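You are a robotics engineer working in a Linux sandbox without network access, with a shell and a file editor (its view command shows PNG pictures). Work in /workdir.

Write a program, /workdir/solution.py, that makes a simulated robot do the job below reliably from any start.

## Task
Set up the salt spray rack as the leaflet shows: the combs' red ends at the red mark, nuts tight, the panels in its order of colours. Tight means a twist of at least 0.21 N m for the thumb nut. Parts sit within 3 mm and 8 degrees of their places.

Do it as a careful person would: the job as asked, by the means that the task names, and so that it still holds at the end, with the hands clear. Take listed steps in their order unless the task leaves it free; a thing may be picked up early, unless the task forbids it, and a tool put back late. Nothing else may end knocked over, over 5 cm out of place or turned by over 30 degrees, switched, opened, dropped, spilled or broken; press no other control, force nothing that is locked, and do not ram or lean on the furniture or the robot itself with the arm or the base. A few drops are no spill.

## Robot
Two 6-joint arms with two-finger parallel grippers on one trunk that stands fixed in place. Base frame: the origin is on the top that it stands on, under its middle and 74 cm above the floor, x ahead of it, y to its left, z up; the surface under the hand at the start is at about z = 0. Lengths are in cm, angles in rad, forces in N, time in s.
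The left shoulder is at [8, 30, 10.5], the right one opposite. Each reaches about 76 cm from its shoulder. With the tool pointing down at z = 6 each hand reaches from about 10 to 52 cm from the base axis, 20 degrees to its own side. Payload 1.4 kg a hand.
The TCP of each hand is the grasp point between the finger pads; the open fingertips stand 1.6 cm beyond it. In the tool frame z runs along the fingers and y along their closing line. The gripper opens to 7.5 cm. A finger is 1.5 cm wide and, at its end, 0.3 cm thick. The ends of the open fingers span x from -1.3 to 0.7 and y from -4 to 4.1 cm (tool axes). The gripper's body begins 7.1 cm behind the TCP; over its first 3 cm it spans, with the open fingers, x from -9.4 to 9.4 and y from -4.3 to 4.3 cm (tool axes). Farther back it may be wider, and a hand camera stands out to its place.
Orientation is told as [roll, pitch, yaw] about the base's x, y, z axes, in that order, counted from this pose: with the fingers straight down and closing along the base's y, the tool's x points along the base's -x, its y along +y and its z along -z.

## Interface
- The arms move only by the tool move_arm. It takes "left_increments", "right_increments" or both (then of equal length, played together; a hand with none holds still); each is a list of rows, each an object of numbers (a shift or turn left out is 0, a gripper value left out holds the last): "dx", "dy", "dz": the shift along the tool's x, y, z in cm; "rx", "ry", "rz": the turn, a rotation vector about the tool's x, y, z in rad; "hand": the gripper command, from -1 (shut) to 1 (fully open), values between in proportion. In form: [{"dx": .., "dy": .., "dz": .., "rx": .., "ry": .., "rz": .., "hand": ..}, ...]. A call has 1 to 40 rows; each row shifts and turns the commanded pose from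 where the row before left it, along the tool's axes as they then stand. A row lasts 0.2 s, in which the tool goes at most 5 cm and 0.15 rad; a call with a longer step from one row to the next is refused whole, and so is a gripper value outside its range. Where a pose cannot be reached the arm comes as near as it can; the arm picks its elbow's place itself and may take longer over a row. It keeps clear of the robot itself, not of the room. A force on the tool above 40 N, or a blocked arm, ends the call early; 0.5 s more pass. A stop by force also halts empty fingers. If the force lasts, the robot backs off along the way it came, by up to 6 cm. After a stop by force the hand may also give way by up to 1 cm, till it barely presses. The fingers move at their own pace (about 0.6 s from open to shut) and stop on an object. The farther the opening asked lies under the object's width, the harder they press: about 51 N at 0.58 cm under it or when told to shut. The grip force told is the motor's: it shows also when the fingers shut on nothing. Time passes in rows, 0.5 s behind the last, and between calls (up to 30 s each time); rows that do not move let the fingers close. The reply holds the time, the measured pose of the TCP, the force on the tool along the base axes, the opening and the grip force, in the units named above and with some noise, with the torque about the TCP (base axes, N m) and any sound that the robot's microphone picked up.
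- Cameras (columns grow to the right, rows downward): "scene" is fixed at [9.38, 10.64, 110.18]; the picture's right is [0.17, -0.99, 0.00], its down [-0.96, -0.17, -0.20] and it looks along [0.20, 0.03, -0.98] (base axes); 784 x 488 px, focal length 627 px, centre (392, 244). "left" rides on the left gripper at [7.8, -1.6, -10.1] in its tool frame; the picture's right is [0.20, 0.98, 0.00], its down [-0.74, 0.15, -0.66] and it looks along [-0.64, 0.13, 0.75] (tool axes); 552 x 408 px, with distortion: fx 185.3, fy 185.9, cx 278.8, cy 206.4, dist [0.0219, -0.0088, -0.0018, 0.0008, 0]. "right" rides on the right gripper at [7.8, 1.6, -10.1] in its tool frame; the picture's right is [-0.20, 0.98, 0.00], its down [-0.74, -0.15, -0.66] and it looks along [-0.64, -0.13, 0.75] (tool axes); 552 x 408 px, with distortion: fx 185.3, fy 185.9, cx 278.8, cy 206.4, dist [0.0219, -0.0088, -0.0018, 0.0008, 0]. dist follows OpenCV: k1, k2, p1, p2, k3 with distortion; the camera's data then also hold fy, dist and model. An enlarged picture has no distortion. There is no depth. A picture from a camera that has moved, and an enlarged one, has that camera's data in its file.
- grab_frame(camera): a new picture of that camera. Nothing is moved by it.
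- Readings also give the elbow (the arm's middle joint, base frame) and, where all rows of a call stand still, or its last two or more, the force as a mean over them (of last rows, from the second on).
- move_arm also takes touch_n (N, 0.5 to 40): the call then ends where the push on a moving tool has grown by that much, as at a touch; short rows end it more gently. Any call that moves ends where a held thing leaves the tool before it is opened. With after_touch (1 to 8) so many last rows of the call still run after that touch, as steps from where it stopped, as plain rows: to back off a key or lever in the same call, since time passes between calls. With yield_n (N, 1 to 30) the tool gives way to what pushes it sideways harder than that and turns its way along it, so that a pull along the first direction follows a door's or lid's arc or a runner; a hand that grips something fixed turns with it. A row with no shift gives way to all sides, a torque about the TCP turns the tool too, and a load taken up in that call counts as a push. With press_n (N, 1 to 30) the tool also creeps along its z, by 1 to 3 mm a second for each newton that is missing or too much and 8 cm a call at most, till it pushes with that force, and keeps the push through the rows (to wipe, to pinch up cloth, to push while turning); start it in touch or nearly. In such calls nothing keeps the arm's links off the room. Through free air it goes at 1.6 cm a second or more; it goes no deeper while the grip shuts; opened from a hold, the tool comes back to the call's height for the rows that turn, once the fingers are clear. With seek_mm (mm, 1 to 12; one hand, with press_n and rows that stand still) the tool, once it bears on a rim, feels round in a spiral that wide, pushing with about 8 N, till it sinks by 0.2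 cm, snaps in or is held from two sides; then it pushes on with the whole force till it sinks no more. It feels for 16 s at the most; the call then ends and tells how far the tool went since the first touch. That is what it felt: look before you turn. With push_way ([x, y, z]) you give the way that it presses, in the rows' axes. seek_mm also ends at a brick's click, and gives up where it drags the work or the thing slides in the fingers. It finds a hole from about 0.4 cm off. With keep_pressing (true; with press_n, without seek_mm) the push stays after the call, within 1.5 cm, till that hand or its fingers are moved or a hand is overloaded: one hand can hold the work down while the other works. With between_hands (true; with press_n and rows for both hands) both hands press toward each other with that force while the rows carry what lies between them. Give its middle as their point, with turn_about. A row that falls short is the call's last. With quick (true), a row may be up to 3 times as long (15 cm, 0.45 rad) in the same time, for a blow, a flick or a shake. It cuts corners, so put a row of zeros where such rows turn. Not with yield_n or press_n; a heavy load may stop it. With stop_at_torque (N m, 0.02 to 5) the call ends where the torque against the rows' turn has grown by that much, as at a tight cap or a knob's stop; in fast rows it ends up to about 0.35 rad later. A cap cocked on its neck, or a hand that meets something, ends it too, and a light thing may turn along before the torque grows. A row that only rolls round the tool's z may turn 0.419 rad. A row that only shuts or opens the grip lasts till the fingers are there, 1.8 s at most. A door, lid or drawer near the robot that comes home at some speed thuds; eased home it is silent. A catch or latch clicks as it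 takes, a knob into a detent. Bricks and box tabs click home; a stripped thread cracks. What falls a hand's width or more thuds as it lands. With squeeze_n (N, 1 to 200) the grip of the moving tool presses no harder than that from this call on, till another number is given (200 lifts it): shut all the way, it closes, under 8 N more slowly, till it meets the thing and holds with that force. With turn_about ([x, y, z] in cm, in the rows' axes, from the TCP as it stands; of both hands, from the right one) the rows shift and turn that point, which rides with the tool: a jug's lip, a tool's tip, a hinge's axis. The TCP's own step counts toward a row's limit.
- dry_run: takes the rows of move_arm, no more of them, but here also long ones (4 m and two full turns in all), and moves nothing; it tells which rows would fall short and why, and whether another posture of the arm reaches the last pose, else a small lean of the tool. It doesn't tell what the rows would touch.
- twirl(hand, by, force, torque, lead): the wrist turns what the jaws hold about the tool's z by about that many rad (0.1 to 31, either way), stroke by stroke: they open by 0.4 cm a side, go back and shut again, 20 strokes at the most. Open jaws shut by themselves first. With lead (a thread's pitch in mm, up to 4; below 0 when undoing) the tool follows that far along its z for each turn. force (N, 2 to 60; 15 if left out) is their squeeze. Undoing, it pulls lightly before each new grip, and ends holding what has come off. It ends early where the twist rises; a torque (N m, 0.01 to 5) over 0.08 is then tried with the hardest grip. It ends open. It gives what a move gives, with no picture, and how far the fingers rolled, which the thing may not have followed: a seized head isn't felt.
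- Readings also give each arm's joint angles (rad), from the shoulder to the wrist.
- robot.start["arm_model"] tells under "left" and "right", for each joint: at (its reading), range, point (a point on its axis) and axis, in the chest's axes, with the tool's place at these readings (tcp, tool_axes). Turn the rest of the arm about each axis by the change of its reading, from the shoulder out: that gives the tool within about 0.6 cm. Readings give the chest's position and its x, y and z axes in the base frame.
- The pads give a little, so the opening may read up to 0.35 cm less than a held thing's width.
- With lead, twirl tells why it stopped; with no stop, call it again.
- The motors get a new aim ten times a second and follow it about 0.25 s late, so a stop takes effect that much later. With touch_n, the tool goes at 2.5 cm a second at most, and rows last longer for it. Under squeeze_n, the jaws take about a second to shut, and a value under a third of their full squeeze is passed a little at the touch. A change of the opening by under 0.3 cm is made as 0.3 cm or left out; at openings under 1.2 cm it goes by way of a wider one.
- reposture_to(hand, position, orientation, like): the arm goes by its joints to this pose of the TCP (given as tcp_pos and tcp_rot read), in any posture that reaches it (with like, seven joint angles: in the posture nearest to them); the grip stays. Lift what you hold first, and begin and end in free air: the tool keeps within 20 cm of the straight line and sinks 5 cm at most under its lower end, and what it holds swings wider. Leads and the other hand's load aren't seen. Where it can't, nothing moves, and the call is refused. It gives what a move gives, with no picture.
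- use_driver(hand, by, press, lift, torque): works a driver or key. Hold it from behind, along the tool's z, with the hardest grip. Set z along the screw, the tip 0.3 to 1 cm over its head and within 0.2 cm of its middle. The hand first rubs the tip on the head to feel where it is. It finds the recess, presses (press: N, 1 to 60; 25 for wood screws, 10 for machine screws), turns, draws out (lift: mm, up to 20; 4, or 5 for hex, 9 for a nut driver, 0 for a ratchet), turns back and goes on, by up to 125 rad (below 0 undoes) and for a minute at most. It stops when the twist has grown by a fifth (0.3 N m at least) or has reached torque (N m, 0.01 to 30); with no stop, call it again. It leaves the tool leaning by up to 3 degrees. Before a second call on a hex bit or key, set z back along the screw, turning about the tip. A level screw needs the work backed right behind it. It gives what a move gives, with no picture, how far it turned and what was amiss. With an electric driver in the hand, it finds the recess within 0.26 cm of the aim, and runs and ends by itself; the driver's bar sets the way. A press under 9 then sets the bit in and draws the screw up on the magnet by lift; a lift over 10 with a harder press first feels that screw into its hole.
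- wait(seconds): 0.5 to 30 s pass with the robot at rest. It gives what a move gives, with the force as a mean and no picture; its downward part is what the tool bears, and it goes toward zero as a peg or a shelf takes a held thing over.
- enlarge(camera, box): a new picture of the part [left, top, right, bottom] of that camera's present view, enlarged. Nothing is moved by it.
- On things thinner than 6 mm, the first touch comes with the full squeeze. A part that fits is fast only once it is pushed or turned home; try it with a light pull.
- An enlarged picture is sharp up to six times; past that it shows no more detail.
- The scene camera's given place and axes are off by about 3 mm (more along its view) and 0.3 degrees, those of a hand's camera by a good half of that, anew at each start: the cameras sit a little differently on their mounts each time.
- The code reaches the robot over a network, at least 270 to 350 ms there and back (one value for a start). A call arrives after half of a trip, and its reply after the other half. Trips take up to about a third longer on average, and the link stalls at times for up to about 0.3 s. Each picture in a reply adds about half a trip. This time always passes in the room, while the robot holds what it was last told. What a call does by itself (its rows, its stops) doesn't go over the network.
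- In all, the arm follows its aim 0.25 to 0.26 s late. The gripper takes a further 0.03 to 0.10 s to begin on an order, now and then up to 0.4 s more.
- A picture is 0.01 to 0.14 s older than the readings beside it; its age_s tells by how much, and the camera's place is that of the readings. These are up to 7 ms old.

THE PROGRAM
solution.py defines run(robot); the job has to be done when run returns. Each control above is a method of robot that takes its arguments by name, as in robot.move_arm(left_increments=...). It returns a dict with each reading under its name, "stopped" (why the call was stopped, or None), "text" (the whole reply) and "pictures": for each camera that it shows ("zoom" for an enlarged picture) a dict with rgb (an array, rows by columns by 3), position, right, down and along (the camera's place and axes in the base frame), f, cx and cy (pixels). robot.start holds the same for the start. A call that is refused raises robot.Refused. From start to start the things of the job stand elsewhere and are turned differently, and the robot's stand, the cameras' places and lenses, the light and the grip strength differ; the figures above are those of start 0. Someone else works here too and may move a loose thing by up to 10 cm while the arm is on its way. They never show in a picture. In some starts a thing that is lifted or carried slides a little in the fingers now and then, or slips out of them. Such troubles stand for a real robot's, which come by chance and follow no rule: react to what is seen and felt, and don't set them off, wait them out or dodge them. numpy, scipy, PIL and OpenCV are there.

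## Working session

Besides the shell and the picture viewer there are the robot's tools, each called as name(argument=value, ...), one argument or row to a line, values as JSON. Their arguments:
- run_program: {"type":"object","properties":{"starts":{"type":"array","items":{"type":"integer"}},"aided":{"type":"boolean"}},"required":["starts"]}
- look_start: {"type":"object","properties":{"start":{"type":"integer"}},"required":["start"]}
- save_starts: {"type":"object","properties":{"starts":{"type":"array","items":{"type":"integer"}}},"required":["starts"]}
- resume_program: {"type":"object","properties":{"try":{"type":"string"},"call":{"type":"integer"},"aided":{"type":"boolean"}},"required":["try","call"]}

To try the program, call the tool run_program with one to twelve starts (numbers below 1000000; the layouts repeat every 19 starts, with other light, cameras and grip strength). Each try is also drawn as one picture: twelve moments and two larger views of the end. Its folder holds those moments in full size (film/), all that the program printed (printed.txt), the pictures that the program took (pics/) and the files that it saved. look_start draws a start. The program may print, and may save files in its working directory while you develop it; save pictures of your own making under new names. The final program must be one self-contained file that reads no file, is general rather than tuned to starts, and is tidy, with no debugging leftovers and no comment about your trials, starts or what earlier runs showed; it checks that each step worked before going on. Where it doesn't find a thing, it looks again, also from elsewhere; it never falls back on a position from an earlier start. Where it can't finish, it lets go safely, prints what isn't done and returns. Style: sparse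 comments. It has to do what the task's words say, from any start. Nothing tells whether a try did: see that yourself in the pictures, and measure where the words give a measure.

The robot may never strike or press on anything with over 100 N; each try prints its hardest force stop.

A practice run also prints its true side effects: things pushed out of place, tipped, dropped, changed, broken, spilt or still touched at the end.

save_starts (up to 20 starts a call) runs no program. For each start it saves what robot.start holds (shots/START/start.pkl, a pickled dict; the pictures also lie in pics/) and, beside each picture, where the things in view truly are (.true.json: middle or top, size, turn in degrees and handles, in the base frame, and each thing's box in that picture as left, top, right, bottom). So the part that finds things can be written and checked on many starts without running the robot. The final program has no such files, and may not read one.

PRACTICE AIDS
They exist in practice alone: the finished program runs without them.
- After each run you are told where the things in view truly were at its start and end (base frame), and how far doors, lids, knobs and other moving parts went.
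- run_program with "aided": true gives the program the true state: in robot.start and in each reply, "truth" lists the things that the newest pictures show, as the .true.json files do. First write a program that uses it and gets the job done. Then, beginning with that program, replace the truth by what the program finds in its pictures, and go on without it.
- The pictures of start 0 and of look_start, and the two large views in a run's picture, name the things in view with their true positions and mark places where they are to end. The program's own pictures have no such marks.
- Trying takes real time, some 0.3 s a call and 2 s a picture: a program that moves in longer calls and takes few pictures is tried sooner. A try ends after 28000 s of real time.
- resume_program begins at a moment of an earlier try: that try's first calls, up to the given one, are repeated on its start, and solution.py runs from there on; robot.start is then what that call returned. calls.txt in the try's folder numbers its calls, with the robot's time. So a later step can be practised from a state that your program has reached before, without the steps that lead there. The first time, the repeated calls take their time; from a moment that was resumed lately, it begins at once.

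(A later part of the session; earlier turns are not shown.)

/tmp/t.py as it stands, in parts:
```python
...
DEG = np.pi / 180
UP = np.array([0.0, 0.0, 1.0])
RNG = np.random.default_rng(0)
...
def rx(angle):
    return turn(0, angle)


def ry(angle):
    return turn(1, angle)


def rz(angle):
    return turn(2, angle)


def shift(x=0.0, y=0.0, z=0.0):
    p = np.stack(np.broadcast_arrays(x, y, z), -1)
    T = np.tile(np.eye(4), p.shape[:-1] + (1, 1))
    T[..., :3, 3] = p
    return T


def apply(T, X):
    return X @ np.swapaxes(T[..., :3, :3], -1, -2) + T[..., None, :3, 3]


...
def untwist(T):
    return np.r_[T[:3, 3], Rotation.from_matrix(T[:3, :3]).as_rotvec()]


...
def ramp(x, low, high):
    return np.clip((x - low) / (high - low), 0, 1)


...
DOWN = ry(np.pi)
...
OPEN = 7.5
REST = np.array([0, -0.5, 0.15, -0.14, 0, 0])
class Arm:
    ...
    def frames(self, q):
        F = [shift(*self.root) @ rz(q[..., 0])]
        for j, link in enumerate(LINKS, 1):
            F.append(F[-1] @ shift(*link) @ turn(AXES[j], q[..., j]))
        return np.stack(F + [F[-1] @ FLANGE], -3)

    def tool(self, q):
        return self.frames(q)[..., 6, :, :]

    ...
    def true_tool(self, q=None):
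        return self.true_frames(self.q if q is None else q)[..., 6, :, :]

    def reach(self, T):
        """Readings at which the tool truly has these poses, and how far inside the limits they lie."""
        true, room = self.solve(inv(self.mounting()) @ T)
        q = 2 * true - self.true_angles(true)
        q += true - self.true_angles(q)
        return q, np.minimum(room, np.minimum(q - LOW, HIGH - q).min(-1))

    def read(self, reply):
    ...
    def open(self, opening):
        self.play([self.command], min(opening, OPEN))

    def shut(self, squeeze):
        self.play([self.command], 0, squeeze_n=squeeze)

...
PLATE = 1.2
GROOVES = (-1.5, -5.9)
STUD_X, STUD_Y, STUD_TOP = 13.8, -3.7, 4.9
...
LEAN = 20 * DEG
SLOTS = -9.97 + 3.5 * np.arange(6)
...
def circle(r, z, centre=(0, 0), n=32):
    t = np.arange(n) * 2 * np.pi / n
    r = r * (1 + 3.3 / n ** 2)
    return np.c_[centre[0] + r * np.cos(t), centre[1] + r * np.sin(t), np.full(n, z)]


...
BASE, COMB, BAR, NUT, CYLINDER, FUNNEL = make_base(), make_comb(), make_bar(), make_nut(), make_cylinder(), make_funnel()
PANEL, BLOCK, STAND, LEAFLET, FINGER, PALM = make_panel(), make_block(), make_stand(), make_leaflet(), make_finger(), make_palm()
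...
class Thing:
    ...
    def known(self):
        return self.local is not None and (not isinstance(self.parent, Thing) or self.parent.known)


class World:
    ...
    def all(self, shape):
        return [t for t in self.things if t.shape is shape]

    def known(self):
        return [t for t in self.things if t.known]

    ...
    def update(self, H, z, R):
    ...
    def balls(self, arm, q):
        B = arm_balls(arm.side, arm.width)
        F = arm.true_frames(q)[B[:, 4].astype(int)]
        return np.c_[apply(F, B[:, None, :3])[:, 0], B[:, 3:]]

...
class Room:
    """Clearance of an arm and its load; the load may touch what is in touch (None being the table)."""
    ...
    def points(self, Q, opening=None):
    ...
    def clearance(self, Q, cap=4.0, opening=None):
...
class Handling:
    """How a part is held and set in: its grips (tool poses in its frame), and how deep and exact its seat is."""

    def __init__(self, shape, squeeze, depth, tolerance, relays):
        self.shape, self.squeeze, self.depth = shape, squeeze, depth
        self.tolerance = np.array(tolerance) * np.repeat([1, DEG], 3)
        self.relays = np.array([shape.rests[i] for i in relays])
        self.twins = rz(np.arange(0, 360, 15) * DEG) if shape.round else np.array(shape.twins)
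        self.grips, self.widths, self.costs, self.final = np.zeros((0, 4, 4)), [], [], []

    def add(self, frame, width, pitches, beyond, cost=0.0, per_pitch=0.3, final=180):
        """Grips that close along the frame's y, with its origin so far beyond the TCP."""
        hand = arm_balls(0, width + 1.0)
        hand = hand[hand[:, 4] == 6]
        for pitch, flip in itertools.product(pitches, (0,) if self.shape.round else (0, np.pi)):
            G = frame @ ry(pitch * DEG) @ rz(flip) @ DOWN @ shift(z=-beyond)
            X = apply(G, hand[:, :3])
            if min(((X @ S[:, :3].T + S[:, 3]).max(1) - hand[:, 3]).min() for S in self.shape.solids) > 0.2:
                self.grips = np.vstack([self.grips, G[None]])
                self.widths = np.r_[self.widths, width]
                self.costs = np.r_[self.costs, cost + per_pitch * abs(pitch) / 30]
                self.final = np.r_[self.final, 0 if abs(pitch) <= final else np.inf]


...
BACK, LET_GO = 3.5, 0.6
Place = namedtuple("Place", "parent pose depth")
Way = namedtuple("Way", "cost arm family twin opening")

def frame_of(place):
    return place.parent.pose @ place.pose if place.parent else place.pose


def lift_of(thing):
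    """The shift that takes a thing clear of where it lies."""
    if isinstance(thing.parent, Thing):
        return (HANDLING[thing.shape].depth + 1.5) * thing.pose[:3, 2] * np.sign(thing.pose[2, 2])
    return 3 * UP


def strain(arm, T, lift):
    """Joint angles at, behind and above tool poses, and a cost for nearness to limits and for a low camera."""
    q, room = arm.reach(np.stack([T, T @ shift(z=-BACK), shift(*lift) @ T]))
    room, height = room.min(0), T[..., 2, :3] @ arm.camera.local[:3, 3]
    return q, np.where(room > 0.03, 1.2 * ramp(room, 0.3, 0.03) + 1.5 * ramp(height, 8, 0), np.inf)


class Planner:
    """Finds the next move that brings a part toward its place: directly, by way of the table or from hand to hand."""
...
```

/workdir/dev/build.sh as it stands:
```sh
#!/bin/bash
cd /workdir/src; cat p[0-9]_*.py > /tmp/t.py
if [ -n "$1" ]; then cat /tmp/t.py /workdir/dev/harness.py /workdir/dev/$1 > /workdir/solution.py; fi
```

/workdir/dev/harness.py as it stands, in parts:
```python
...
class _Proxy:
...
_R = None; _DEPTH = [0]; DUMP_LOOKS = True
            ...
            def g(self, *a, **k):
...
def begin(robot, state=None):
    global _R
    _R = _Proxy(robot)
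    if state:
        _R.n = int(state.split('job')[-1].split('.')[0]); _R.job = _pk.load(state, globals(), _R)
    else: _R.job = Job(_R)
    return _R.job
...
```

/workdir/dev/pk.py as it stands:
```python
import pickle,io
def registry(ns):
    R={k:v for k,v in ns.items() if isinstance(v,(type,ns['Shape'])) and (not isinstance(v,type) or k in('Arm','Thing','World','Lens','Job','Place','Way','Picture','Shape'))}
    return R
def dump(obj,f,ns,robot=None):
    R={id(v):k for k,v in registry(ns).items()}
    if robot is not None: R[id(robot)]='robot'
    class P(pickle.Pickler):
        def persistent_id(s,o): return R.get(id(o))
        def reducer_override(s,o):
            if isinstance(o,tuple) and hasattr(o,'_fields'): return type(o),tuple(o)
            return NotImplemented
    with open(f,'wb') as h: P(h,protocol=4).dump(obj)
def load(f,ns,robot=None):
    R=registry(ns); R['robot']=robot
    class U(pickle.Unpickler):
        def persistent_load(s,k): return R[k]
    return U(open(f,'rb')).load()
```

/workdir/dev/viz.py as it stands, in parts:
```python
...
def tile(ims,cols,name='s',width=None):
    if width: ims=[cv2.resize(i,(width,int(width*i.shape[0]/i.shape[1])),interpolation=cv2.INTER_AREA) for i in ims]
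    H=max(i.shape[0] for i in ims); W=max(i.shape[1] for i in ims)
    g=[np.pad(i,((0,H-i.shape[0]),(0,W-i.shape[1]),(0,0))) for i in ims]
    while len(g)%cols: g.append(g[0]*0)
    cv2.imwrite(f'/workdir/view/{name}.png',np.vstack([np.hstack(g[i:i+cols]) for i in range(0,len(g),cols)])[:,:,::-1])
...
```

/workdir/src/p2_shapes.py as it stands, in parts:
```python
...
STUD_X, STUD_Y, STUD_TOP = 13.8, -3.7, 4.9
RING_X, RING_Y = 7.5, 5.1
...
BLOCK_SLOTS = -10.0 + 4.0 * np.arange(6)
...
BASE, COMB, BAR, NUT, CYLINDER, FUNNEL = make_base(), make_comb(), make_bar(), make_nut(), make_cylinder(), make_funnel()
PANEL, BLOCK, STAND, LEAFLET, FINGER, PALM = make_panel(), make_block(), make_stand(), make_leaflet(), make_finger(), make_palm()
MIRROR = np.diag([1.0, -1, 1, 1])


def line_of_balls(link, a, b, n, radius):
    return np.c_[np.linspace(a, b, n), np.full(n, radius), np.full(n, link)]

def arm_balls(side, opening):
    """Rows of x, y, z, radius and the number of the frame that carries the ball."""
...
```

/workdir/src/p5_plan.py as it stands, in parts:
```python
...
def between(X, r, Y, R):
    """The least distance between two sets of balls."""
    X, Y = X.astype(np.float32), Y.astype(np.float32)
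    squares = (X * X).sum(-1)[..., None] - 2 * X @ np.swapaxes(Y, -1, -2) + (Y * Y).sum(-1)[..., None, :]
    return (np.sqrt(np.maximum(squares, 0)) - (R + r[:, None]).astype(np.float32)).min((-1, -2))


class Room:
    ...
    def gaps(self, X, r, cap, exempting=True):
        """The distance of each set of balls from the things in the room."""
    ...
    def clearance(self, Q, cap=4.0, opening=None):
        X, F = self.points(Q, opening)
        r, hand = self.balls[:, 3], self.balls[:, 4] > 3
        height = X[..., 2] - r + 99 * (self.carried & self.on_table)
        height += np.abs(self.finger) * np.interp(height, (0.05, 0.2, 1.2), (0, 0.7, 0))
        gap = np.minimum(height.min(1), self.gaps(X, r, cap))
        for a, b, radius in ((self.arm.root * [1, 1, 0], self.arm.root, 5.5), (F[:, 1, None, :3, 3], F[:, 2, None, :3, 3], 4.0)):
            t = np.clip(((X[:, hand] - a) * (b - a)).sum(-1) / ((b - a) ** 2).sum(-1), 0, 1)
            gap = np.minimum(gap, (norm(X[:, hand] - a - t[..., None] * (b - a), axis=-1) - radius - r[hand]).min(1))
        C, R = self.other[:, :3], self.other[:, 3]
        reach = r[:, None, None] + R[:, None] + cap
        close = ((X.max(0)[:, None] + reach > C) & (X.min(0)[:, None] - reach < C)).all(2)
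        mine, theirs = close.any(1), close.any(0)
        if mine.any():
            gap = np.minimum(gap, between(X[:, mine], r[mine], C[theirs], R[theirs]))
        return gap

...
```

View /workdir/view/s.png

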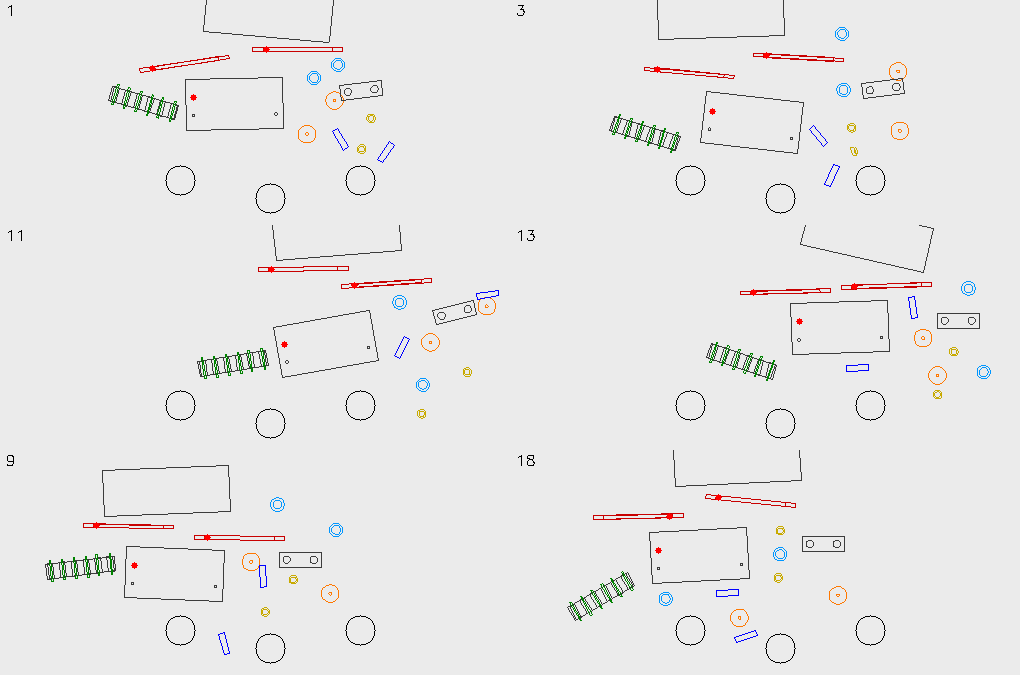

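```bash
cd /workdir; ls runs/014_start1/st | grep job; cat > dev/e10.py <<'E'
def run(robot):
    job = begin(robot, '/workdir/runs/014_start1/st/job19.pkl'); w = job.world; out = []
    for arm in w.arms:
        Q = RNG.uniform([-1, -0.7, 0.2, -1.2, -0.6, -1.9], [1, 0.5, 1.4, -0.1, 0.6, 1.9], (60000, 6))
        F = arm.frames(Q); T = F[:, 6]; cam = apply(T, np.array([[8.8, -1.7 * arm.side, -11]]))[:, 0]
        d = []
        for a, b in ((arm.root * [1, 1, 0], arm.root), (F[:, 1, :3, 3], F[:, 2, :3, 3])):
            t = np.clip(((cam - a) * (b - a)).sum(-1) / ((b - a) ** 2).sum(-1), 0, 1); d.append(norm(cam - a - t[:, None] * (b - a), axis=1))
        d = np.min(d, 0); ok = np.flatnonzero((d < 9) & (d > 3) & (T[:, 2, 3] > 1) & (T[:, 2, 3] < 16) & (T[:, 2, 2] < -0.85))[:150]
        for i in ok:
            D = untwist(inv(arm.tool(arm.command)) @ T[i])
            r = _R.dry_run(**{arm.name + '_increments': [dict(zip(("dx", "dy", "dz", "rx", "ry", "rz"), map(float, D)))]})
            out.append((arm.name, Q[i], d[i], r['text']))
    _pickle.dump(out, open('dry.pkl', 'wb'))
E
dev/build.sh e10.py
```

```text
job0.pkl
job19.pkl
```

resume_program(
  try="014_start1",
  call=19,
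)

```text
start 1: the program ran to its end; ended at 147 s after 300 calls; force stops 0; side effects: none; picture: runs/015_start1/film.png
truly, at the start (base frame, cm): rack base middle [31.1, 11.8, 2.5], turned -89.0 degrees; slotted comb middle [44.5, 28.6, 1.6], turned -81.0 degrees; clamp bar middle [15.1, -38.8, 0.5], turned 55.0 degrees; slotted comb middle [49.4, -9.3, 1.6], turned -90.0 degrees; clamp bar middle [19.4, -23.6, 0.5], turned 121.0 degrees; silver test panel middle [30.8, 40.1, 5.6], turned -106.0 degrees; red test panel middle [34.1, 51.6, 5.6], turned -106.0 degrees; gold test panel middle [28.6, 32.4, 5.6], turned -106.0 degrees; blue test panel middle [33.0, 47.8, 5.6], turned -106.0 degrees; black test panel middle [29.8, 36.5, 5.6], turned -106.0 degrees; green test panel middle [31.9, 43.9, 5.6], turned -106.0 degrees; fog cylinder middle [39.8, -14.8, 5.0], turned -120.0 degrees; fog funnel middle [21.0, -12.4, 3.9], turned -113.0 degrees; fog cylinder middle [44.2, -22.8, 5.0], turned -71.0 degrees; fog funnel middle [32.1, -21.6, 3.9], turned 85.0 degrees; thumb nut middle [26.3, -33.8, 0.8], turned -25.0 degrees
truly, at the end (base frame, cm): rack base middle [31.1, 11.8, 2.5], turned -89.0 degrees; slotted comb middle [44.5, 28.6, 1.6], turned -81.0 degrees; clamp bar middle [15.1, -38.8, 0.5], turned 55.0 degrees; slotted comb middle [49.4, -9.3, 1.6], turned -90.0 degrees; clamp bar middle [19.4, -23.6, 0.5], turned 121.0 degrees; silver test panel middle [30.8, 40.1, 5.6], turned -106.0 degrees; red test panel middle [34.1, 51.6, 5.6], turned -106.0 degrees; gold test panel middle [28.6, 32.4, 5.6], turned -106.0 degrees; blue test panel middle [33.0, 47.8, 5.6], turned -106.0 degrees; black test panel middle [29.8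, 36.5, 5.6], turned -106.0 degrees; green test panel middle [31.9, 43.9, 5.6], turned -106.0 degrees; fog cylinder middle [39.8, -14.8, 5.0], turned -120.0 degrees; fog funnel middle [21.0, -12.4, 3.9], turned -113.0 degrees; fog cylinder middle [44.2, -22.8, 5.0], turned -71.0 degrees; fog funnel middle [32.1, -21.6, 3.9], turned 85.0 degrees; thumb nut middle [26.3, -33.8, 0.8], turned -25.0 degrees
```

```bash
cd /workdir/dev; python - <<'E'
import pickle,re,collections,numpy as np
o=pickle.load(open('../runs/015_start1/dry.pkl','rb'))
c=collections.defaultdict(list)
for n,q,d,t in o: c[re.sub(r'-?[\d.]+','#',t)[:330]].append(d)
for k,v in c.items(): print(len(v),np.percentile(v,[0,10,50,90,100]).round(1),k,'\n')
E
```

```text
135 [5.2 6.4 7.7 8.8 9. ] every row is in reach 

31 [3.1 4.1 5.7 7.9 8.9] left hand would fall short: row # (row #: the arm would meet the robot's body; short by # cm and # rad; no clear posture reaches the last pose from here) 

45 [3.1 3.4 4.7 6.  7.6] left hand would fall short: row # (row #: the arm would meet the robot's body; short by # cm and # rad; no clear posture reaches the last pose from here; it does with the tool turned by [#, #, #] rad about the base axes) 

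8 [3.7 4.6 6.5 7.2 7.7] left hand would fall short: row # (row #: joint # at its end (# is at the shoulder); short by # cm and # rad; no clear posture reaches the last pose from here) 

2 [6.4 6.4 6.5 6.7 6.7] left hand would fall short: row # (row #: the arm would meet the robot's body; short by # cm and # rad; another posture of the arm reaches the last pose) 

24 [3.  3.3 5.6 8.2 8.5] right hand would fall short: row # (row #: the arm would meet the robot's body; short by # cm and # rad; no clear posture reaches the last pose from here) 

48 [3.2 3.7 4.8 6.2 8.2] right hand would fall short: row # (row #: the arm would meet the robot's body; short by # cm and # rad; no clear posture reaches the last pose from here; it does with the tool turned by [#, #, #] rad about the base axes) 

1 [4.2 4.2 4.2 4.2 4.2] right hand would fall short: row # (row #: joint # at its end (# is at the shoulder); short by # cm and # rad; no clear posture reaches the last pose from here; it does with the tool turned by [#, #, #] rad about the base axes) 

4 [4.7 4.8 5.3 7.4 8.2] right hand would fall short: row # (row #: joint # at its end (# is at the shoulder); short by # cm and # rad; no clear posture reaches the last pose from here) 

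2 [6.3 6.3 6.4 6.4 6.4] right hand would fall short: row # (row #: the arm would meet the robot's body; short by # cm and # rad; another posture of the arm reaches the last pose) 
```

```bash
cd /workdir/dev; cat > t15.py <<'E'
from viz import *
import pk
w=pk.load('../worlds/start1.pkl',vars(TT)); o=pickle.load(open('../runs/015_start1/dry.pkl','rb'))
im=np.full((330,990,3),255,np.uint8); rows=[]
for n,q,d,t in o:
    if 'at its end' in t: continue
    arm=w.arms[n=='right']; F=arm.frames(q); cam=apply(F[6],np.array([[8.8,-1.7*arm.side,-11]]))
    ok='every row' in t or 'another posture' in t
    c0,c1=apply(inv(F[0]),cam)[0],apply(inv(F[1]),cam)[0]
    col=(0,160,0) if ok else (255,0,0)
    cv2.circle(im,(int(110+c0[0]*11),int(220-c0[2]*11)),2,col,-1) if abs(c0[1])<4 else 0
    cv2.circle(im,(int(440+c1[0]*14),int(165-c1[1]*arm.side*14)),2,col,-1) if c1[2]>4 else 0
    cv2.circle(im,(int(770+c0[0]*14),int(165-c0[1]*arm.side*14)),2,col,-1) if c1[2]<=4 else 0
    room=Room(w,arm); room.solids=[]; arm.errors[:]=0; 
    X,F=room.points(q,7.5); r,hand=room.balls[:,3],room.balls[:,4]>3; g=[]
    for a,b,radius in ((arm.root*[1,1,0],arm.root,5.5),(F[:,1,None,:3,3],F[:,2,None,:3,3],4.0)):
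        t=np.clip(((X[:,hand]-a)*(b-a)).sum(-1)/((b-a)**2).sum(-1),0,1); g.append((norm(X[:,hand]-a-t[...,None]*(b-a),axis=-1)-radius-r[hand]).min())
    rows.append((ok,*g,c1[2]))
for c in((110,220),(440,165),(770,165)): cv2.drawMarker(im,c,(0,0,0))
tile([im],1); R=np.array(rows); m=R[:,1:3].min(1)
for lo in np.arange(-4,3,0.5): s=(m>=lo)&(m<lo+.5); print(lo,s.sum(),R[s,0].mean().round(2) if s.any() else '',end=' | ')
print(); print(R[(R[:,0]==0)&(m>0)].round(1).tolist())
E
python t15.py
```

```text
-4.0 4 0.0 | -3.5 19 0.0 | -3.0 20 0.0 | -2.5 23 0.0 | -2.0 22 0.0 | -1.5 27 0.07 | -1.0 16 0.31 | -0.5 21 0.71 | 0.0 23 0.91 | 0.5 21 1.0 | 1.0 32 0.94 | 1.5 24 1.0 | 2.0 21 1.0 | 2.5 0  | 
[[0.0, 1.7, 1.1, 6.0], [0.0, 0.0, 0.3, -3.9], [0.0, 0.5, 0.0, 3.8], [0.0, 1.2, 1.3, 1.9]]
```

View /workdir/view/s.png

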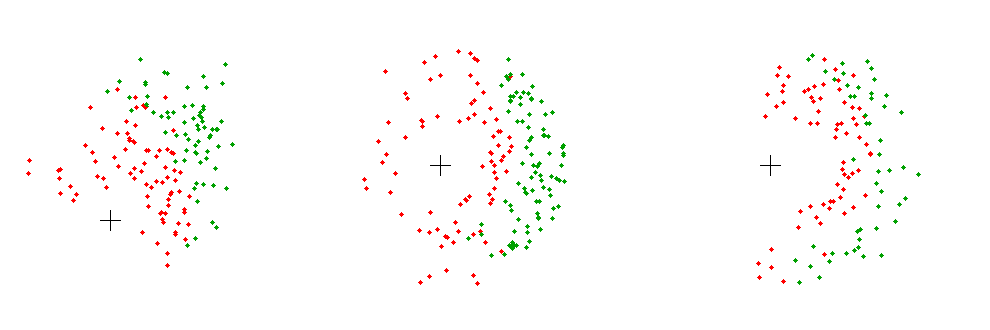

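```bash
cd /workdir/dev; cat > t16.py <<'E'
from why import *
import pk
w=pk.load('../worlds/start7.pkl',vars(TT)); arm=w.arms[1]; print(arm.errors.reshape(4,6)[:3]/DEG, arm.errors[18:])
for a in w.arms: a.q=REST.copy()
t=w.all(PANEL)[0]
for c,y in zip(w.all(COMB),GROOVES): c.parent,c.local=w.base,shift(0,y,PLATE)
for x in SLOTS[::-1]:
    place=Place(w.base,shift(x,STUD_Y,PLATE+0.8)@ry(LEAN),2.55); pl=Planner(w,t,place,0.2); h=pl.handling; target=frame_of(place)
    q,cost=strain(arm,(target@h.twins)[:,None]@h.grips,4*target[:3,2]); j,i=np.nonzero(np.isfinite(cost))
    C=np.array([pl.rooms[arm].clearance(Q[j,i],1.5,0.8) for Q in q]).min(0); k=C.argmax()
    print(target[:3,3],len(i),(C>0.08).sum(),C[k].round(2),(h.twins[j[k]]@h.grips[i[k]])[:3,3],(q[0,j[k],i[k]]/DEG).round(),arm.true_tool(q[0,j[k],i[k]])[:3,3])
E
python t16.py
```

```text
[[-0.25  0.1   0.36  3.24 -1.36 -3.86]
 [ 0.    0.05  0.16  0.08  0.01  0.  ]
 [ 0.14  0.09  0.06  0.05  0.03  0.02]] [ 1.47  0.77 -0.22 -0.01 -0.01 -0.  ]
[ 18.13 -31.33   2.02] 8 2 0.25 [-0.    2.05  7.68] [-39. -21.  40. -19.  24.  39.] [ 20.12 -34.05   9.22]
[ 18.26 -27.84   2.03] 12 0 -0.67 [-0.   2.2  7.7] [-23. -16.  37. -17.  20.  26.] [ 20.39 -30.57   9.24]
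[ 18.39 -24.34   2.04] 16 0 -1.12 [-0.   2.2  7.7] [-12. -19.  39. -20.  21.  15.] [ 20.52 -27.07   9.25]
[ 18.51 -20.84   2.05] 30 8 0.59 [0.  2.2 9.4] [ -3. -21.  37. -19.  22.   5.] [ 20.63 -24.16  10.86]
[ 18.64 -17.34   2.06] 42 36 1.5 [-0.   -0.28  9.34] [ 20. -54.  50. -30.  10. -25.] [ 18.27 -20.55  10.82]
[ 18.76 -13.84   2.07] 96 88 1.5 [-0.   -0.52  9.17] [115. -31.  61. -23. -48.  53.] [ 18.17 -16.99  10.67]
```

```bash
cd /workdir; cat > src/p6_grips.py <<'E'


# ---------------------------------------------------------------- grips

class Handling:
    """How a part is held and set in: its grips (tool poses in its frame), and how deep and exact its seat is."""

    def __init__(self, shape, squeeze, depth, tolerance, relays):
        self.shape, self.squeeze, self.depth = shape, squeeze, depth
        self.tolerance = np.array(tolerance) * np.repeat([1, DEG], 3)
        self.relays = np.array([shape.rests[i] for i in relays])
        self.twins = rz(np.arange(0, 360, 15) * DEG) if shape.round else np.array(shape.twins)
        self.rows = []

    def add(self, frame, width, pitches, beyond, cost=0.0, per_pitch=0.3, final=180, skews=(0,)):
        """Grips that close along the frame's y, with its origin so far beyond the TCP.

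        Those pitched by more than final cannot set the part in; skewed fingers turn it as they shut."""
        hand = arm_balls(0, min(width + 1.0, OPEN))
        hand = hand[hand[:, 4] == 6]
        for pitch, flip in itertools.product(pitches, (0,) if self.shape.round else (0, np.pi)):
            G = ry(pitch * DEG) @ rz(flip) @ DOWN @ shift(z=-beyond)
            X = apply(frame @ G, hand[:, :3])
            if min(((X @ S[:, :3].T + S[:, 3]).max(1) - hand[:, 3]).min() for S in self.shape.solids) > 0.1:
                self.rows += [(frame @ G, frame @ rz(skew * DEG) @ G, width, width + abs(skew) / 25,
                               cost + per_pitch * abs(pitch) / 30 + abs(skew) / 7, 0 if abs(pitch) <= final else np.inf)
                              for skew in skews]
        self.grips, self.approaches, self.widths, self.spans, self.costs, self.final = map(np.array, zip(*self.rows))


def make_handling():
    comb = Handling(COMB, 200, 0.45, (0.07, 0.05, 0.12, 1.5, 0.4, 0.15), [0])
    for x in (-9, -6, -3, -1.5, 0, 1.5, 3, 6, 9):
        comb.add(shift(x, 0, 2.05), 1.2, range(-40, 41, 10), 0.7, 0.04 * x * x, 0.5, final=180 if abs(x) < 7 else -1)
    for x, k in itertools.product((-7, -3, 3, 7), (-1, 1)):
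        comb.add(shift(x, 0, 1.6) @ rx(k * np.pi / 2), 3.2, range(-30, 31, 15), 1.35, 2 + 0.04 * x * x, final=-1)
    bar = Handling(BAR, 200, 2.7, (0.07, 0.07, 0.15, 1.2, 1.2, 1.5), [0])
    for y, (beyond, cost) in itertools.product((-2.6, -1.5, -0.75, 0, 0.75, 1.5, 2.6), ((1.37, 0), (1.6, 0.6))):
        bar.add(shift(y=y) @ rz(np.pi / 2), 2.0, range(-40, 41, 10), beyond, cost + 0.3 * abs(y), 0.5,
                skews=(0,) if cost or abs(y) == 0.75 else (-25, 0, 25))
    for y in (-2, 0, 2):
        bar.add(shift(y=y) @ ry(np.pi / 2) @ rz(np.pi / 2), 1.0, range(-45, 46, 15), 1.2, 2, final=-1)
    nut = Handling(NUT, 200, 0.0, (0.05, 0.05, 0.12, 1.0, 1.0, 4), [0, 1, 2])
    nut.add(shift(z=1.1), 2.8, range(-180, 180, 15), 1.1, 0, 0.5, final=0)
    nut.add(shift(z=0.8) @ rx(np.pi / 2), 1.6, (0,), 1.0, 2, final=-1)
    cylinder = Handling(CYLINDER, 25, 0.5, (0.06, 0.06, 0.12, 1.0, 1.0, 4), [0])
    for z, cost in ((8.4, 0), (7, 0.2), (5.5, 0.5), (3, 1)):
        cylinder.add(shift(z=z), 2.9, range(-130, 131, 10), 0.3, cost, 0.2)
    funnel = Handling(FUNNEL, 15, 4.4, (0.08, 0.08, 0.12, 1.0, 1.0, 4), [2])
    funnel.add(shift(z=7.4), 5.8, range(-180, 180, 5), 0.5, 0, 0.2)
    funnel.add(shift(z=1.8), 0.8, [k * p for k in (-1, 1) for p in range(80, 181, 20)], 0.9, 1, 0, final=-1)
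    panel = Handling(PANEL, 200, 2.55, (0.06, 0.1, 0.15, 0.8, 1.0, 0.7), [])
    for y, z, cost in ((0, 8.7, 0), (1.1, 8.7, 0.1), (2.2, 8.7, 0.3), (2.8, 7.8, 1), (2.2, 7, 0.6), (2.2, 5, 1), (2.2, 2.5, 2)):
        for k in (-1, 1) if y else (1,):
            pitches = [p for p in range(-176, 180, 8) if np.sin(p * DEG) * -k * y / 3.5 + np.cos(p * DEG) * (z - 5) / 5 > 0.3]
            panel.add(shift(0, k * y, z) @ rz(np.pi / 2), 0.2, pitches, 0.7, cost, 0.2)
    for z in (9, 7.5, 6):
        panel.add(shift(z=z), 7.0, range(-50, 51, 10), 0.7, 3.5, 0.2)
    return {h.shape: h for h in (comb, bar, nut, cylinder, funnel, panel)}


HANDLING = make_handling()
BACK, LET_GO = 3.5, 0.6
Place = namedtuple("Place", "parent pose depth")
Way = namedtuple("Way", "cost arm family twin opening")


def frame_of(place):
    return place.parent.pose @ place.pose if place.parent else place.pose


def lift_for(place):
    return (place.depth + 1.2) * frame_of(place)[:3, 2] if place.parent else 3 * UP


def lift_of(thing):
    """The shift that takes a thing clear of where it lies."""
    if isinstance(thing.parent, Thing):
        return (HANDLING[thing.shape].depth + 1.2) * thing.pose[:3, 2] * np.sign(thing.pose[2, 2])
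    return 3 * UP


def strain(arm, T, lift):
    """Joint angles at, behind and above tool poses, and a cost for nearness to limits and for a low camera."""
    q, room = arm.reach(np.stack([T, T @ shift(z=-BACK), shift(*lift) @ T]))
    room, height = room.min(0), T[..., 2, :3] @ arm.camera.local[:3, 3]
    return q, np.where(room > 0.03, 1.2 * ramp(room, 0.3, 0.03) + 1.5 * ramp(height, 8, 0), np.inf)


def first(items):
    return items[0]


class Planner:
    """Finds the next move that brings a part toward its place: directly, by way of a rest or from hand to hand.

    A plan is its cost, the first grip and what is then to be done with the part."""

    def __init__(self, world, thing, chance):
        self.world, self.thing, self.chance = world, thing, chance
        self.handling = HANDLING[thing.shape]
        self.grips = self.handling.grips.copy()
        self.holder = thing.parent if isinstance(thing.parent, Arm) else None
        if self.holder:
            self.grips[self.holder.family] = inv(thing.local)
        self.rooms = {arm: Room(world, arm, without=thing, partner=REST) for arm in world.arms}

    def ways(self, arm, pose, grips, spans, costs, lift, gaps, limit):
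        """For each grip the cheapest way to use it on the part at a pose; costs only rank the grips."""
        families = np.flatnonzero(np.isfinite(costs))
        q, cost = strain(arm, (pose @ self.handling.twins)[:, None] @ grips[families], lift)
        rank = (cost + costs[families] - 0.4 * RNG.gumbel(size=cost.shape)).ravel()
        j, i = np.unravel_index(np.argsort(rank)[:min(limit, np.isfinite(rank).sum())], cost.shape)
        found = {}
        for gap, extra in gaps if len(i) else ():
            opening = np.minimum(spans[families[i]] + gap, OPEN)
            clear = np.min([self.rooms[arm].clearance(Q[j, i], 1.5, opening) for Q in q], 0)
            total = cost[j, i] + extra + 2 * ramp(clear, 1.0, 0.1) + self.chance * RNG.uniform(size=len(i))
            for k in np.flatnonzero(clear > 0.08):
                way = Way(total[k], arm, families[i[k]], j[k], opening[k])
                found[way.family] = min(way, found.get(way.family, way), key=first)
        return found

    def taking(self, arm, pose, costs, lift, limit):
        return self.ways(arm, pose, self.handling.approaches, self.handling.spans, costs, lift, ((2.0, 0), (1.1, 0.8)), limit)

    def leaving(self, arm, pose, costs, lift, limit):
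        return self.ways(arm, pose, self.grips, self.handling.widths, costs, lift, ((LET_GO, 0),), limit)

    def costs(self, ways):
        costs = self.handling.costs + np.inf
        costs[list(ways)] = [w.cost + self.handling.costs[w.family] for w in ways.values()]
        return costs

    def starts(self, arm, costs, limit):
        if self.holder:
            return {arm.family: Way(0.0, arm, arm.family, 0, 0)} if arm is self.holder else {}
        return self.taking(arm, self.thing.pose, costs, lift_of(self.thing), limit)

    def plan(self, place):
        arms, h = self.world.arms, self.handling
        target, lift, options = frame_of(place), lift_for(place), [(np.inf, None, None)]
        for limit in (200, 500, 1500):
            ends = {arm: self.leaving(arm, target, h.costs + h.final, lift, limit) for arm in arms}
            if self.holder:
                only = np.where(np.arange(len(h.costs)) == self.holder.family, h.final, np.inf)
                ends[self.holder].update(self.leaving(self.holder, target, only, lift, limit))
            for arm in arms:
                options += [(start.cost + ends[arm][f].cost + h.costs[f], start, (place, h.twins[ends[arm][f].twin]))
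                            for f, start in self.starts(arm, self.costs(ends[arm]), limit // 2).items() if f in ends[arm]]
            if min(options, key=first)[0] > 6:
                starts = {arm: self.starts(arm, h.costs, limit) for arm in arms}
                options += self.relays(starts, ends, limit // 6)
                if min(options, key=first)[0] > 14 and self.thing.shape is not NUT:
                    for giver, taker in (arms, arms[::-1]):
                        options += self.handovers(starts[giver], ends[taker], 30 * limit)
            if len(options) > 1:
                return min(options, key=first)
        return None

    def aside(self, point):
        """A plan to put the part down well away from a point."""
        starts = {arm: self.starts(arm, self.handling.costs, 400) for arm in self.world.arms}
        options = [(cost + extra + 8 * ramp(norm(frame_of(place)[:2, 3] - point[:2]), 18, 5), start, (place, rest @ twin))
                   for extra, place, rest in self.stopovers([starts], point)
                   for cost, start, twin in self.settings(starts, place, rest, 60)]
        return min(options, key=first, default=None)

    def draw(self, ways, size):
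        costs = self.costs(ways)
        odds = np.exp(-0.7 * (costs - costs.min()))
        families = RNG.choice(len(costs), size, p=odds / odds.sum())
        return families, costs[families], RNG.integers(len(self.handling.twins), size=size)

    def holders(self):
        """Slots and sockets in which the part can wait, with what that costs."""
        world, shape = self.world, self.thing.shape
        places = []
        if shape is PANEL:
            places = [(4, Place(world.base, pose, self.handling.depth)) for pose in SEATS[PANEL]]
            places += [(8, Place(world.block, shift(x, 0, 0.6), 2.0)) for x in BLOCK_SLOTS]
        if shape is FUNNEL:
            places = [(3, Place(world.all(STAND)[0], shift(x, 0, 1.0), 3.8)) for x in (-4.5, 4.5)]
        taken = [t.pose[:3, 3] for t in world.all(shape) if t.known and not isinstance(t.parent, Arm)]
        return [(cost, place, np.eye(4)) for cost, place in places
                if place.parent.known and all(norm(frame_of(place)[:3, 3] - p) > 2 for p in taken)]

    def stopovers(self, sides, avoid=None):
        """Places to put the part down that promise to suit the grips of all these sides."""
        h, balls, count = self.handling, self.thing.shape.balls, 700
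        if not len(h.relays):
            return self.holders()
        y = np.clip(RNG.normal(size=count) * RNG.choice([10, 35], count), self.world.table[0] + 12, self.world.table[1] - 12)
        spots = shift(RNG.uniform(8, 50, count), y) @ rz(RNG.uniform(0, 2 * np.pi, count))
        rests = h.relays[RNG.integers(len(h.relays), size=count)]
        X = apply(spots @ rests, balls[:, :3])
        gap = self.rooms[self.world.arms[0]].gaps(X, balls[:, 3], 3.0, exempting=False)
        free = (gap > 1.5) & (X[..., 0].min(1) > 0) & (np.abs(X[..., 1]).max(1) < 75)
        for point, distance in [(arm.root, 9) for arm in self.world.arms] + [(avoid, 12)] * (avoid is not None):
            free &= norm(X[..., :2] - point[:2], axis=2).min(1) > distance
        spots, rests, crowding = spots[free], rests[free], ramp(gap[free], 3, 1.5)
        guess = crowding
        for side in sides:
            least = np.full(len(spots), np.inf)
            for arm, ways in side.items():
                if ways and len(spots):
                    families, costs, twins = self.draw(ways, (len(spots), 20))
                    T = (spots @ rests)[:, None] @ h.twins[twins] @ self.grips[families]
                    least = np.minimum(least, (strain(arm, T, 3 * UP)[1] + costs).min(1))
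            guess = guess + least
        return self.holders() + [(3 + crowding[k], Place(None, spots[k], 0.0), rests[k])
                                 for k in np.argsort(guess)[:min(8, np.isfinite(guess).sum())]]

    def settings(self, starts, place, rest, limit):
        h = self.handling
        for arm, ways in starts.items():
            costs = self.costs(ways) + (h.final if place.parent else 0)
            for family, way in self.leaving(arm, frame_of(place) @ rest, costs, lift_for(place), limit).items():
                yield way.cost + costs[family], ways[family], h.twins[way.twin]

    def relays(self, starts, ends, limit):
        for extra, place, rest in self.stopovers([starts, ends]):
            down = min(self.settings(starts, place, rest, limit), key=first, default=None)
            up = [way.cost + self.costs(ways)[family] for arm, ways in ends.items() if down and ways for family, way
                  in self.taking(arm, frame_of(place) @ rest, self.costs(ways), lift_for(place), limit).items()]
            if up:
                yield extra + down[0] + min(up), down[1], (place, rest @ down[2])

    def handovers(self, starts, ends, count):
        if not starts or not ends:
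            return
        giver, taker, h = next(iter(starts.values())).arm, next(iter(ends.values())).arm, self.handling
        (a, cost_a, _), (b, cost_b, twins) = self.draw(starts, count), self.draw(ends, count)
        Q = RNG.uniform([0.4, -0.6, -0.8, -1.6, -1.0, -1.7], [1.4, 0.7, 1.0, -0.25, 1.0, 1.7], (count, 6))
        A = giver.true_tool(Q * [-giver.side, 1, 1, 1, 1, 1])
        B = A @ inv(self.grips[a]) @ h.twins[twins] @ h.approaches[b]
        (qa, strain_a), (qb, strain_b) = strain(giver, A, 0 * UP), strain(taker, B, 0 * UP)
        cost = cost_a + cost_b + 0.5 * (strain_a + strain_b) + ramp(A[:, 2, 3], 20, 40)
        k = RNG.permutation(np.flatnonzero(np.isfinite(cost) & (A[:, 2, 3] > 14) & (h.spans == h.widths)[b]))[:count // 12]
        if not len(k):
            return
        opening = np.minimum(h.widths[b[k]] + 2.0, OPEN)
        give, take, clear = self.rooms[giver], self.rooms[taker], np.full(len(k), 2.0)
        for i, j in ((0, 0), (0, 1), (1, 0)):
            n = np.flatnonzero(clear > 0.5)
            X, Y = give.points(qa[i, k[n]], h.widths[a[k[n]]] + 1.2)[0], take.points(qb[j, k[n]], opening[n])[0]
            clear[n] = np.minimum.reduce([clear[n], between(X, give.balls[:, 3], Y, take.balls[:, 3]),
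                                          X[..., 2].min(1) - 6, Y[..., 2].min(1) - 6]) if len(n) else 0
        total = 8 + cost[k] + 3 * ramp(clear, 2, 0.5)
        for n in [n for n in np.argsort(total) if clear[n] > 0.5][:8]:
            i, carried = k[n], apply(A[k[n]] @ inv(self.grips[a[k[n]]]), h.shape.balls[:, :3])
            alone = [Room(self.world, arm, self.thing, partner=REST * [0, 3, 1, 1, 1, 1]).clearance(q[:2, i], 2.0).min()
                     for arm, q in ((giver, qa), (taker, qb))]
            if min(*alone, give.gaps(carried[None], h.shape.balls[:, 3], 2.0, exempting=False)[0]) > 1.5:
                yield total[n], starts[a[i]], (A[i], Way(0.0, taker, b[i], twins[i], opening[n]))


def next_move(world, parts, place, fixed, chance):
    """A thing and a plan for it: the handiest of some equal parts, or else a loose thing that is in the way."""
    held = [arm.held for arm in world.arms if arm.held]
    if held and held[0] not in parts:
        return held[0], Planner(world, held[0], chance).aside(held[0].last[:3, 3])
    parts = held or [t for t in parts if t.known]
    plans = [(thing, plan) for thing in parts if (plan := Planner(world, thing, chance).plan(place))]
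    if plans:
        return min(plans, key=lambda p: p[1][0])
    if held:
        return held[0], Planner(world, held[0], chance).aside(held[0].last[:3, 3])
    points = np.array([t.pose[:3, 3] for t in parts] + [frame_of(place)[:3, 3]])
    loose = [(norm(points - t.pose[:3, 3], axis=1).min(), t) for t in world.known()
             if t.shape in HANDLING and t.parent is None and t not in parts + fixed]
    for distance, other in sorted(loose, key=first)[:3]:
        pose, other.local = other.local, None
        helps = distance < 18 and any(Planner(world, thing, chance).plan(place) for thing in parts)
        other.local = pose
        if helps and (plan := Planner(world, other, chance).aside(pose[:3, 3])):
            return other, plan
    return parts[0], Planner(world, parts[0], chance).aside(parts[0].pose[:3, 3])
E
python - <<'E'
import re
p='/workdir/src/p2_shapes.py'; s=open(p).read()
s=s.replace('''MIRROR = np.diag([1.0, -1, 1, 1])
''','''MIRROR = np.diag([1.0, -1, 1, 1])
SEATS = {COMB: shift(0, GROOVES, PLATE), BAR: shift([-STUD_X, STUD_X], STUD_Y, PLATE + 1.5),
         NUT: shift([-STUD_X, STUD_X], STUD_Y, STUD_TOP), PANEL: shift(SLOTS, STUD_Y, PLATE + 0.8) @ ry(LEAN),
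         CYLINDER: shift([-RING_X, RING_X], RING_Y, PLATE), FUNNEL: shift([-RING_X, RING_X], RING_Y, 6.82)}
''')
open(p,'w').write(s)
p='/workdir/src/p5_plan.py'; s=open(p).read()
a=s.index("        for a, b, radius in ((self.arm.root"); b=s.index("        C, R = self.other")
s=s[:a]+'''        read = self.arm.frames(np.atleast_2d(Q))  # the robot keeps clear of itself by its readings
        Y = apply(read[:, 6] @ inv(F[:, 6]), X[:, hand])
        for a, b, radius in ((self.arm.root * [1, 1, 0], self.arm.root, 5.4), (read[:, 1, None, :3, 3], read[:, 2, None, :3, 3], 3.9)):
            t = np.clip(((Y - a) * (b - a)).sum(-1) / ((b - a) ** 2).sum(-1), 0, 1)
            gap = np.minimum(gap, (norm(Y - a - t[..., None] * (b - a), axis=-1) - radius - r[hand]).min(1))
'''+s[b:]
s=s.replace("r, hand = self.balls[:, 3], self.balls[:, 4] > 3","r, hand = self.balls[:, 3], self.balls[:, 4] == 6")
open(p,'w').write(s)
E
cat > dev/t13.py <<'E'
from viz import *
import pk
def sim(f,verbose=False):
    w=pk.load(f,vars(TT)); out=[]; placed=[]; t0=time.time()
    for a in w.arms: a.q=REST.copy()
    order=list(np.array(w.all(PANEL))[[2,4,1,5,0,3]])
    order=list(np.array(w.all(PANEL))[RNG.permutation(6)]) if SHUFFLE else order
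    for shape,pose in [(sh,p) for sh in SEATS for p in (SEATS[sh][::-1] if sh is PANEL else SEATS[sh])]:
        parts=[order.pop(0)] if shape is PANEL else [t for t in w.all(shape) if t not in placed and t.known]
        place=Place(w.base,pose,HANDLING[shape].depth); s=shape.name[:3]+':'
        for it in range(12):
            t,plan=next_move(w,parts,place,placed,0.2); h=HANDLING[t.shape]
            if not plan or it==11:
                s+='FAIL'
                for a in w.arms: a.held=None
                t=parts[0]; t.parent,t.local=w.base,pose; placed.append(t); break
            c,way,(where,how)=plan
            if not isinstance(t.parent,Arm): t.last=t.pose; t.parent,t.local=way.arm,inv(h.grips[way.family]); way.arm.held,way.arm.family=t,way.family; s+=('' if t in parts else f'[{t}]')+f'{way.arm.name[0].upper()}{c:.0f}'+('e' if h.widths[way.family]==7 else '')+('s' if h.spans[way.family]!=h.widths[way.family] else '')
            elif isinstance(how,Way): t.parent.held=None; t.parent,t.local=how.arm,inv(h.grips[how.family]); how.arm.held,how.arm.family=t,how.family; s+='h'
            elif where is place: t.parent.held=None; t.parent,t.local=w.base,pose@(shift(z=-1.7) if shape is NUT else np.eye(4)); placed.append(t); break
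            else: t.parent.held=None; t.parent,t.local=where.parent,where.pose@how; s+='>'+(where.parent.shape.name[:2] if where.parent else '')
        out.append(s if len(s)>6 or int(s[5])>5 else s[4:])
    print(f.split('/')[-1][5:-4],f'{time.time()-t0:.0f}s',*out,flush=True)
SHUFFLE=False
if __name__=='__main__':
    from multiprocessing import Pool
    Pool(2).map(sim,[f'../worlds/start{s}.pkl' for s in sys.argv[1:] or range(19)],1)
E
dev/build.sh; cd dev; export OMP_NUM_THREADS=1 OPENBLAS_NUM_THREADS=1; time python t13.py
```

```text
0 3s L1 L2 L3 R3 L1 R1 L2 L2 L2 L2 L1 L1 L0 R1 L1 R1
2 2s L1 L1 L3 L4 L1 L0 L1 L1 L1 L1 L1 L1 L1 L1 L1 L1
1 5s L0 R3 bar:R8h bar:R12s nut:R3>L0 R1 L3 L4 L2 L2 L2 L2 L2 R1 L1 R1
4 3s L0 L0 L3 R3 L0 L0 L2 L2 L1 L1 L1 L1 L0 R2 L1 R2
5 5s L0 L1 L3 bar:FAIL L0 L0 L2 L2 L3 L1 pan:L7e L1 L1 R3 L1 L2
6 3s L0 L1 L3 L3 L2 nut:R4>L0 L2 L2 L1 L1 L1 L1 L0 R1 L1 L1
7 4s R0 L2 R2 bar:R12 R0 R0 R2 pan:R8e pan:R9>baR4 pan:R10>baR2 R2 R2 R1 R3 R1 fun:FAIL
8 3s R1 L1 R3 R4 R1 R1 pan:L10>baR2 R5 pan:R8e R1 pan:L6 R2 R0 R1 R1 R2
3 20s L0 R1 L3 R3 nut:R3>L0 nut:R5>L4>R4>R5>R5>L4FAIL L2 L4 L2 L3 L2 L2 R1 R1 R3 R1
9 2s L0 L1 L2 L3 L0 L0 L2 L2 L2 L2 L3 L1 L2 R4 L1 L1
10 3s R0 R1 R3 R3 R1 R0 pan:L6>baR0 R4 pan:L8e R1 pan:L6e L2 R0 R0 R1 R1
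11 5s R0 R1 R3 bar:[funnel]R6>stR10>R2 R0 R0 R2 R2 pan:R6>baR0 R0 pan:L7e R1 R0 R0 R1 R1
12 2s L0 L1 L2 L4 L0 L1 L2 L2 L3 L1 pan:L7e L1 L0 L0 L1 L3
13 3s R0 R1 R2 R2 R1 R0 pan:R5e pan:R6e pan:R7e R1 pan:L10>blR1 R4 R1 R2 R1 R1
14 5s L0 com:L4>L0 L3 bar:R8>L3 L0 nut:R4>L0 L2 L2 L1 L1 L1 L1 L0 R1 L1 L1
15 4s R1 com:L4>L0 R2 bar:R7 R0 R1 L0 L0 L0 L0 L0 L0 R0 L1 R1 R1
16 3s L0 R1 R2 R3 R0 nut:R5>L0 L0 L0 L0 L0 L0 L0 R0 R1 R1 R1
17 3s L1 L1 L3 bar:L15h L1 L1 L3 L3 L2 L2 L2 L2 L1 R1 L1 L2
18 3s L0 L1 L2 bar:R11s L0 L0 L2 L1 L1 L1 L1 L1 L0 L1 L1 L1
real	0m41.902s
user	1m18.723s
sys	0m1.284s
```

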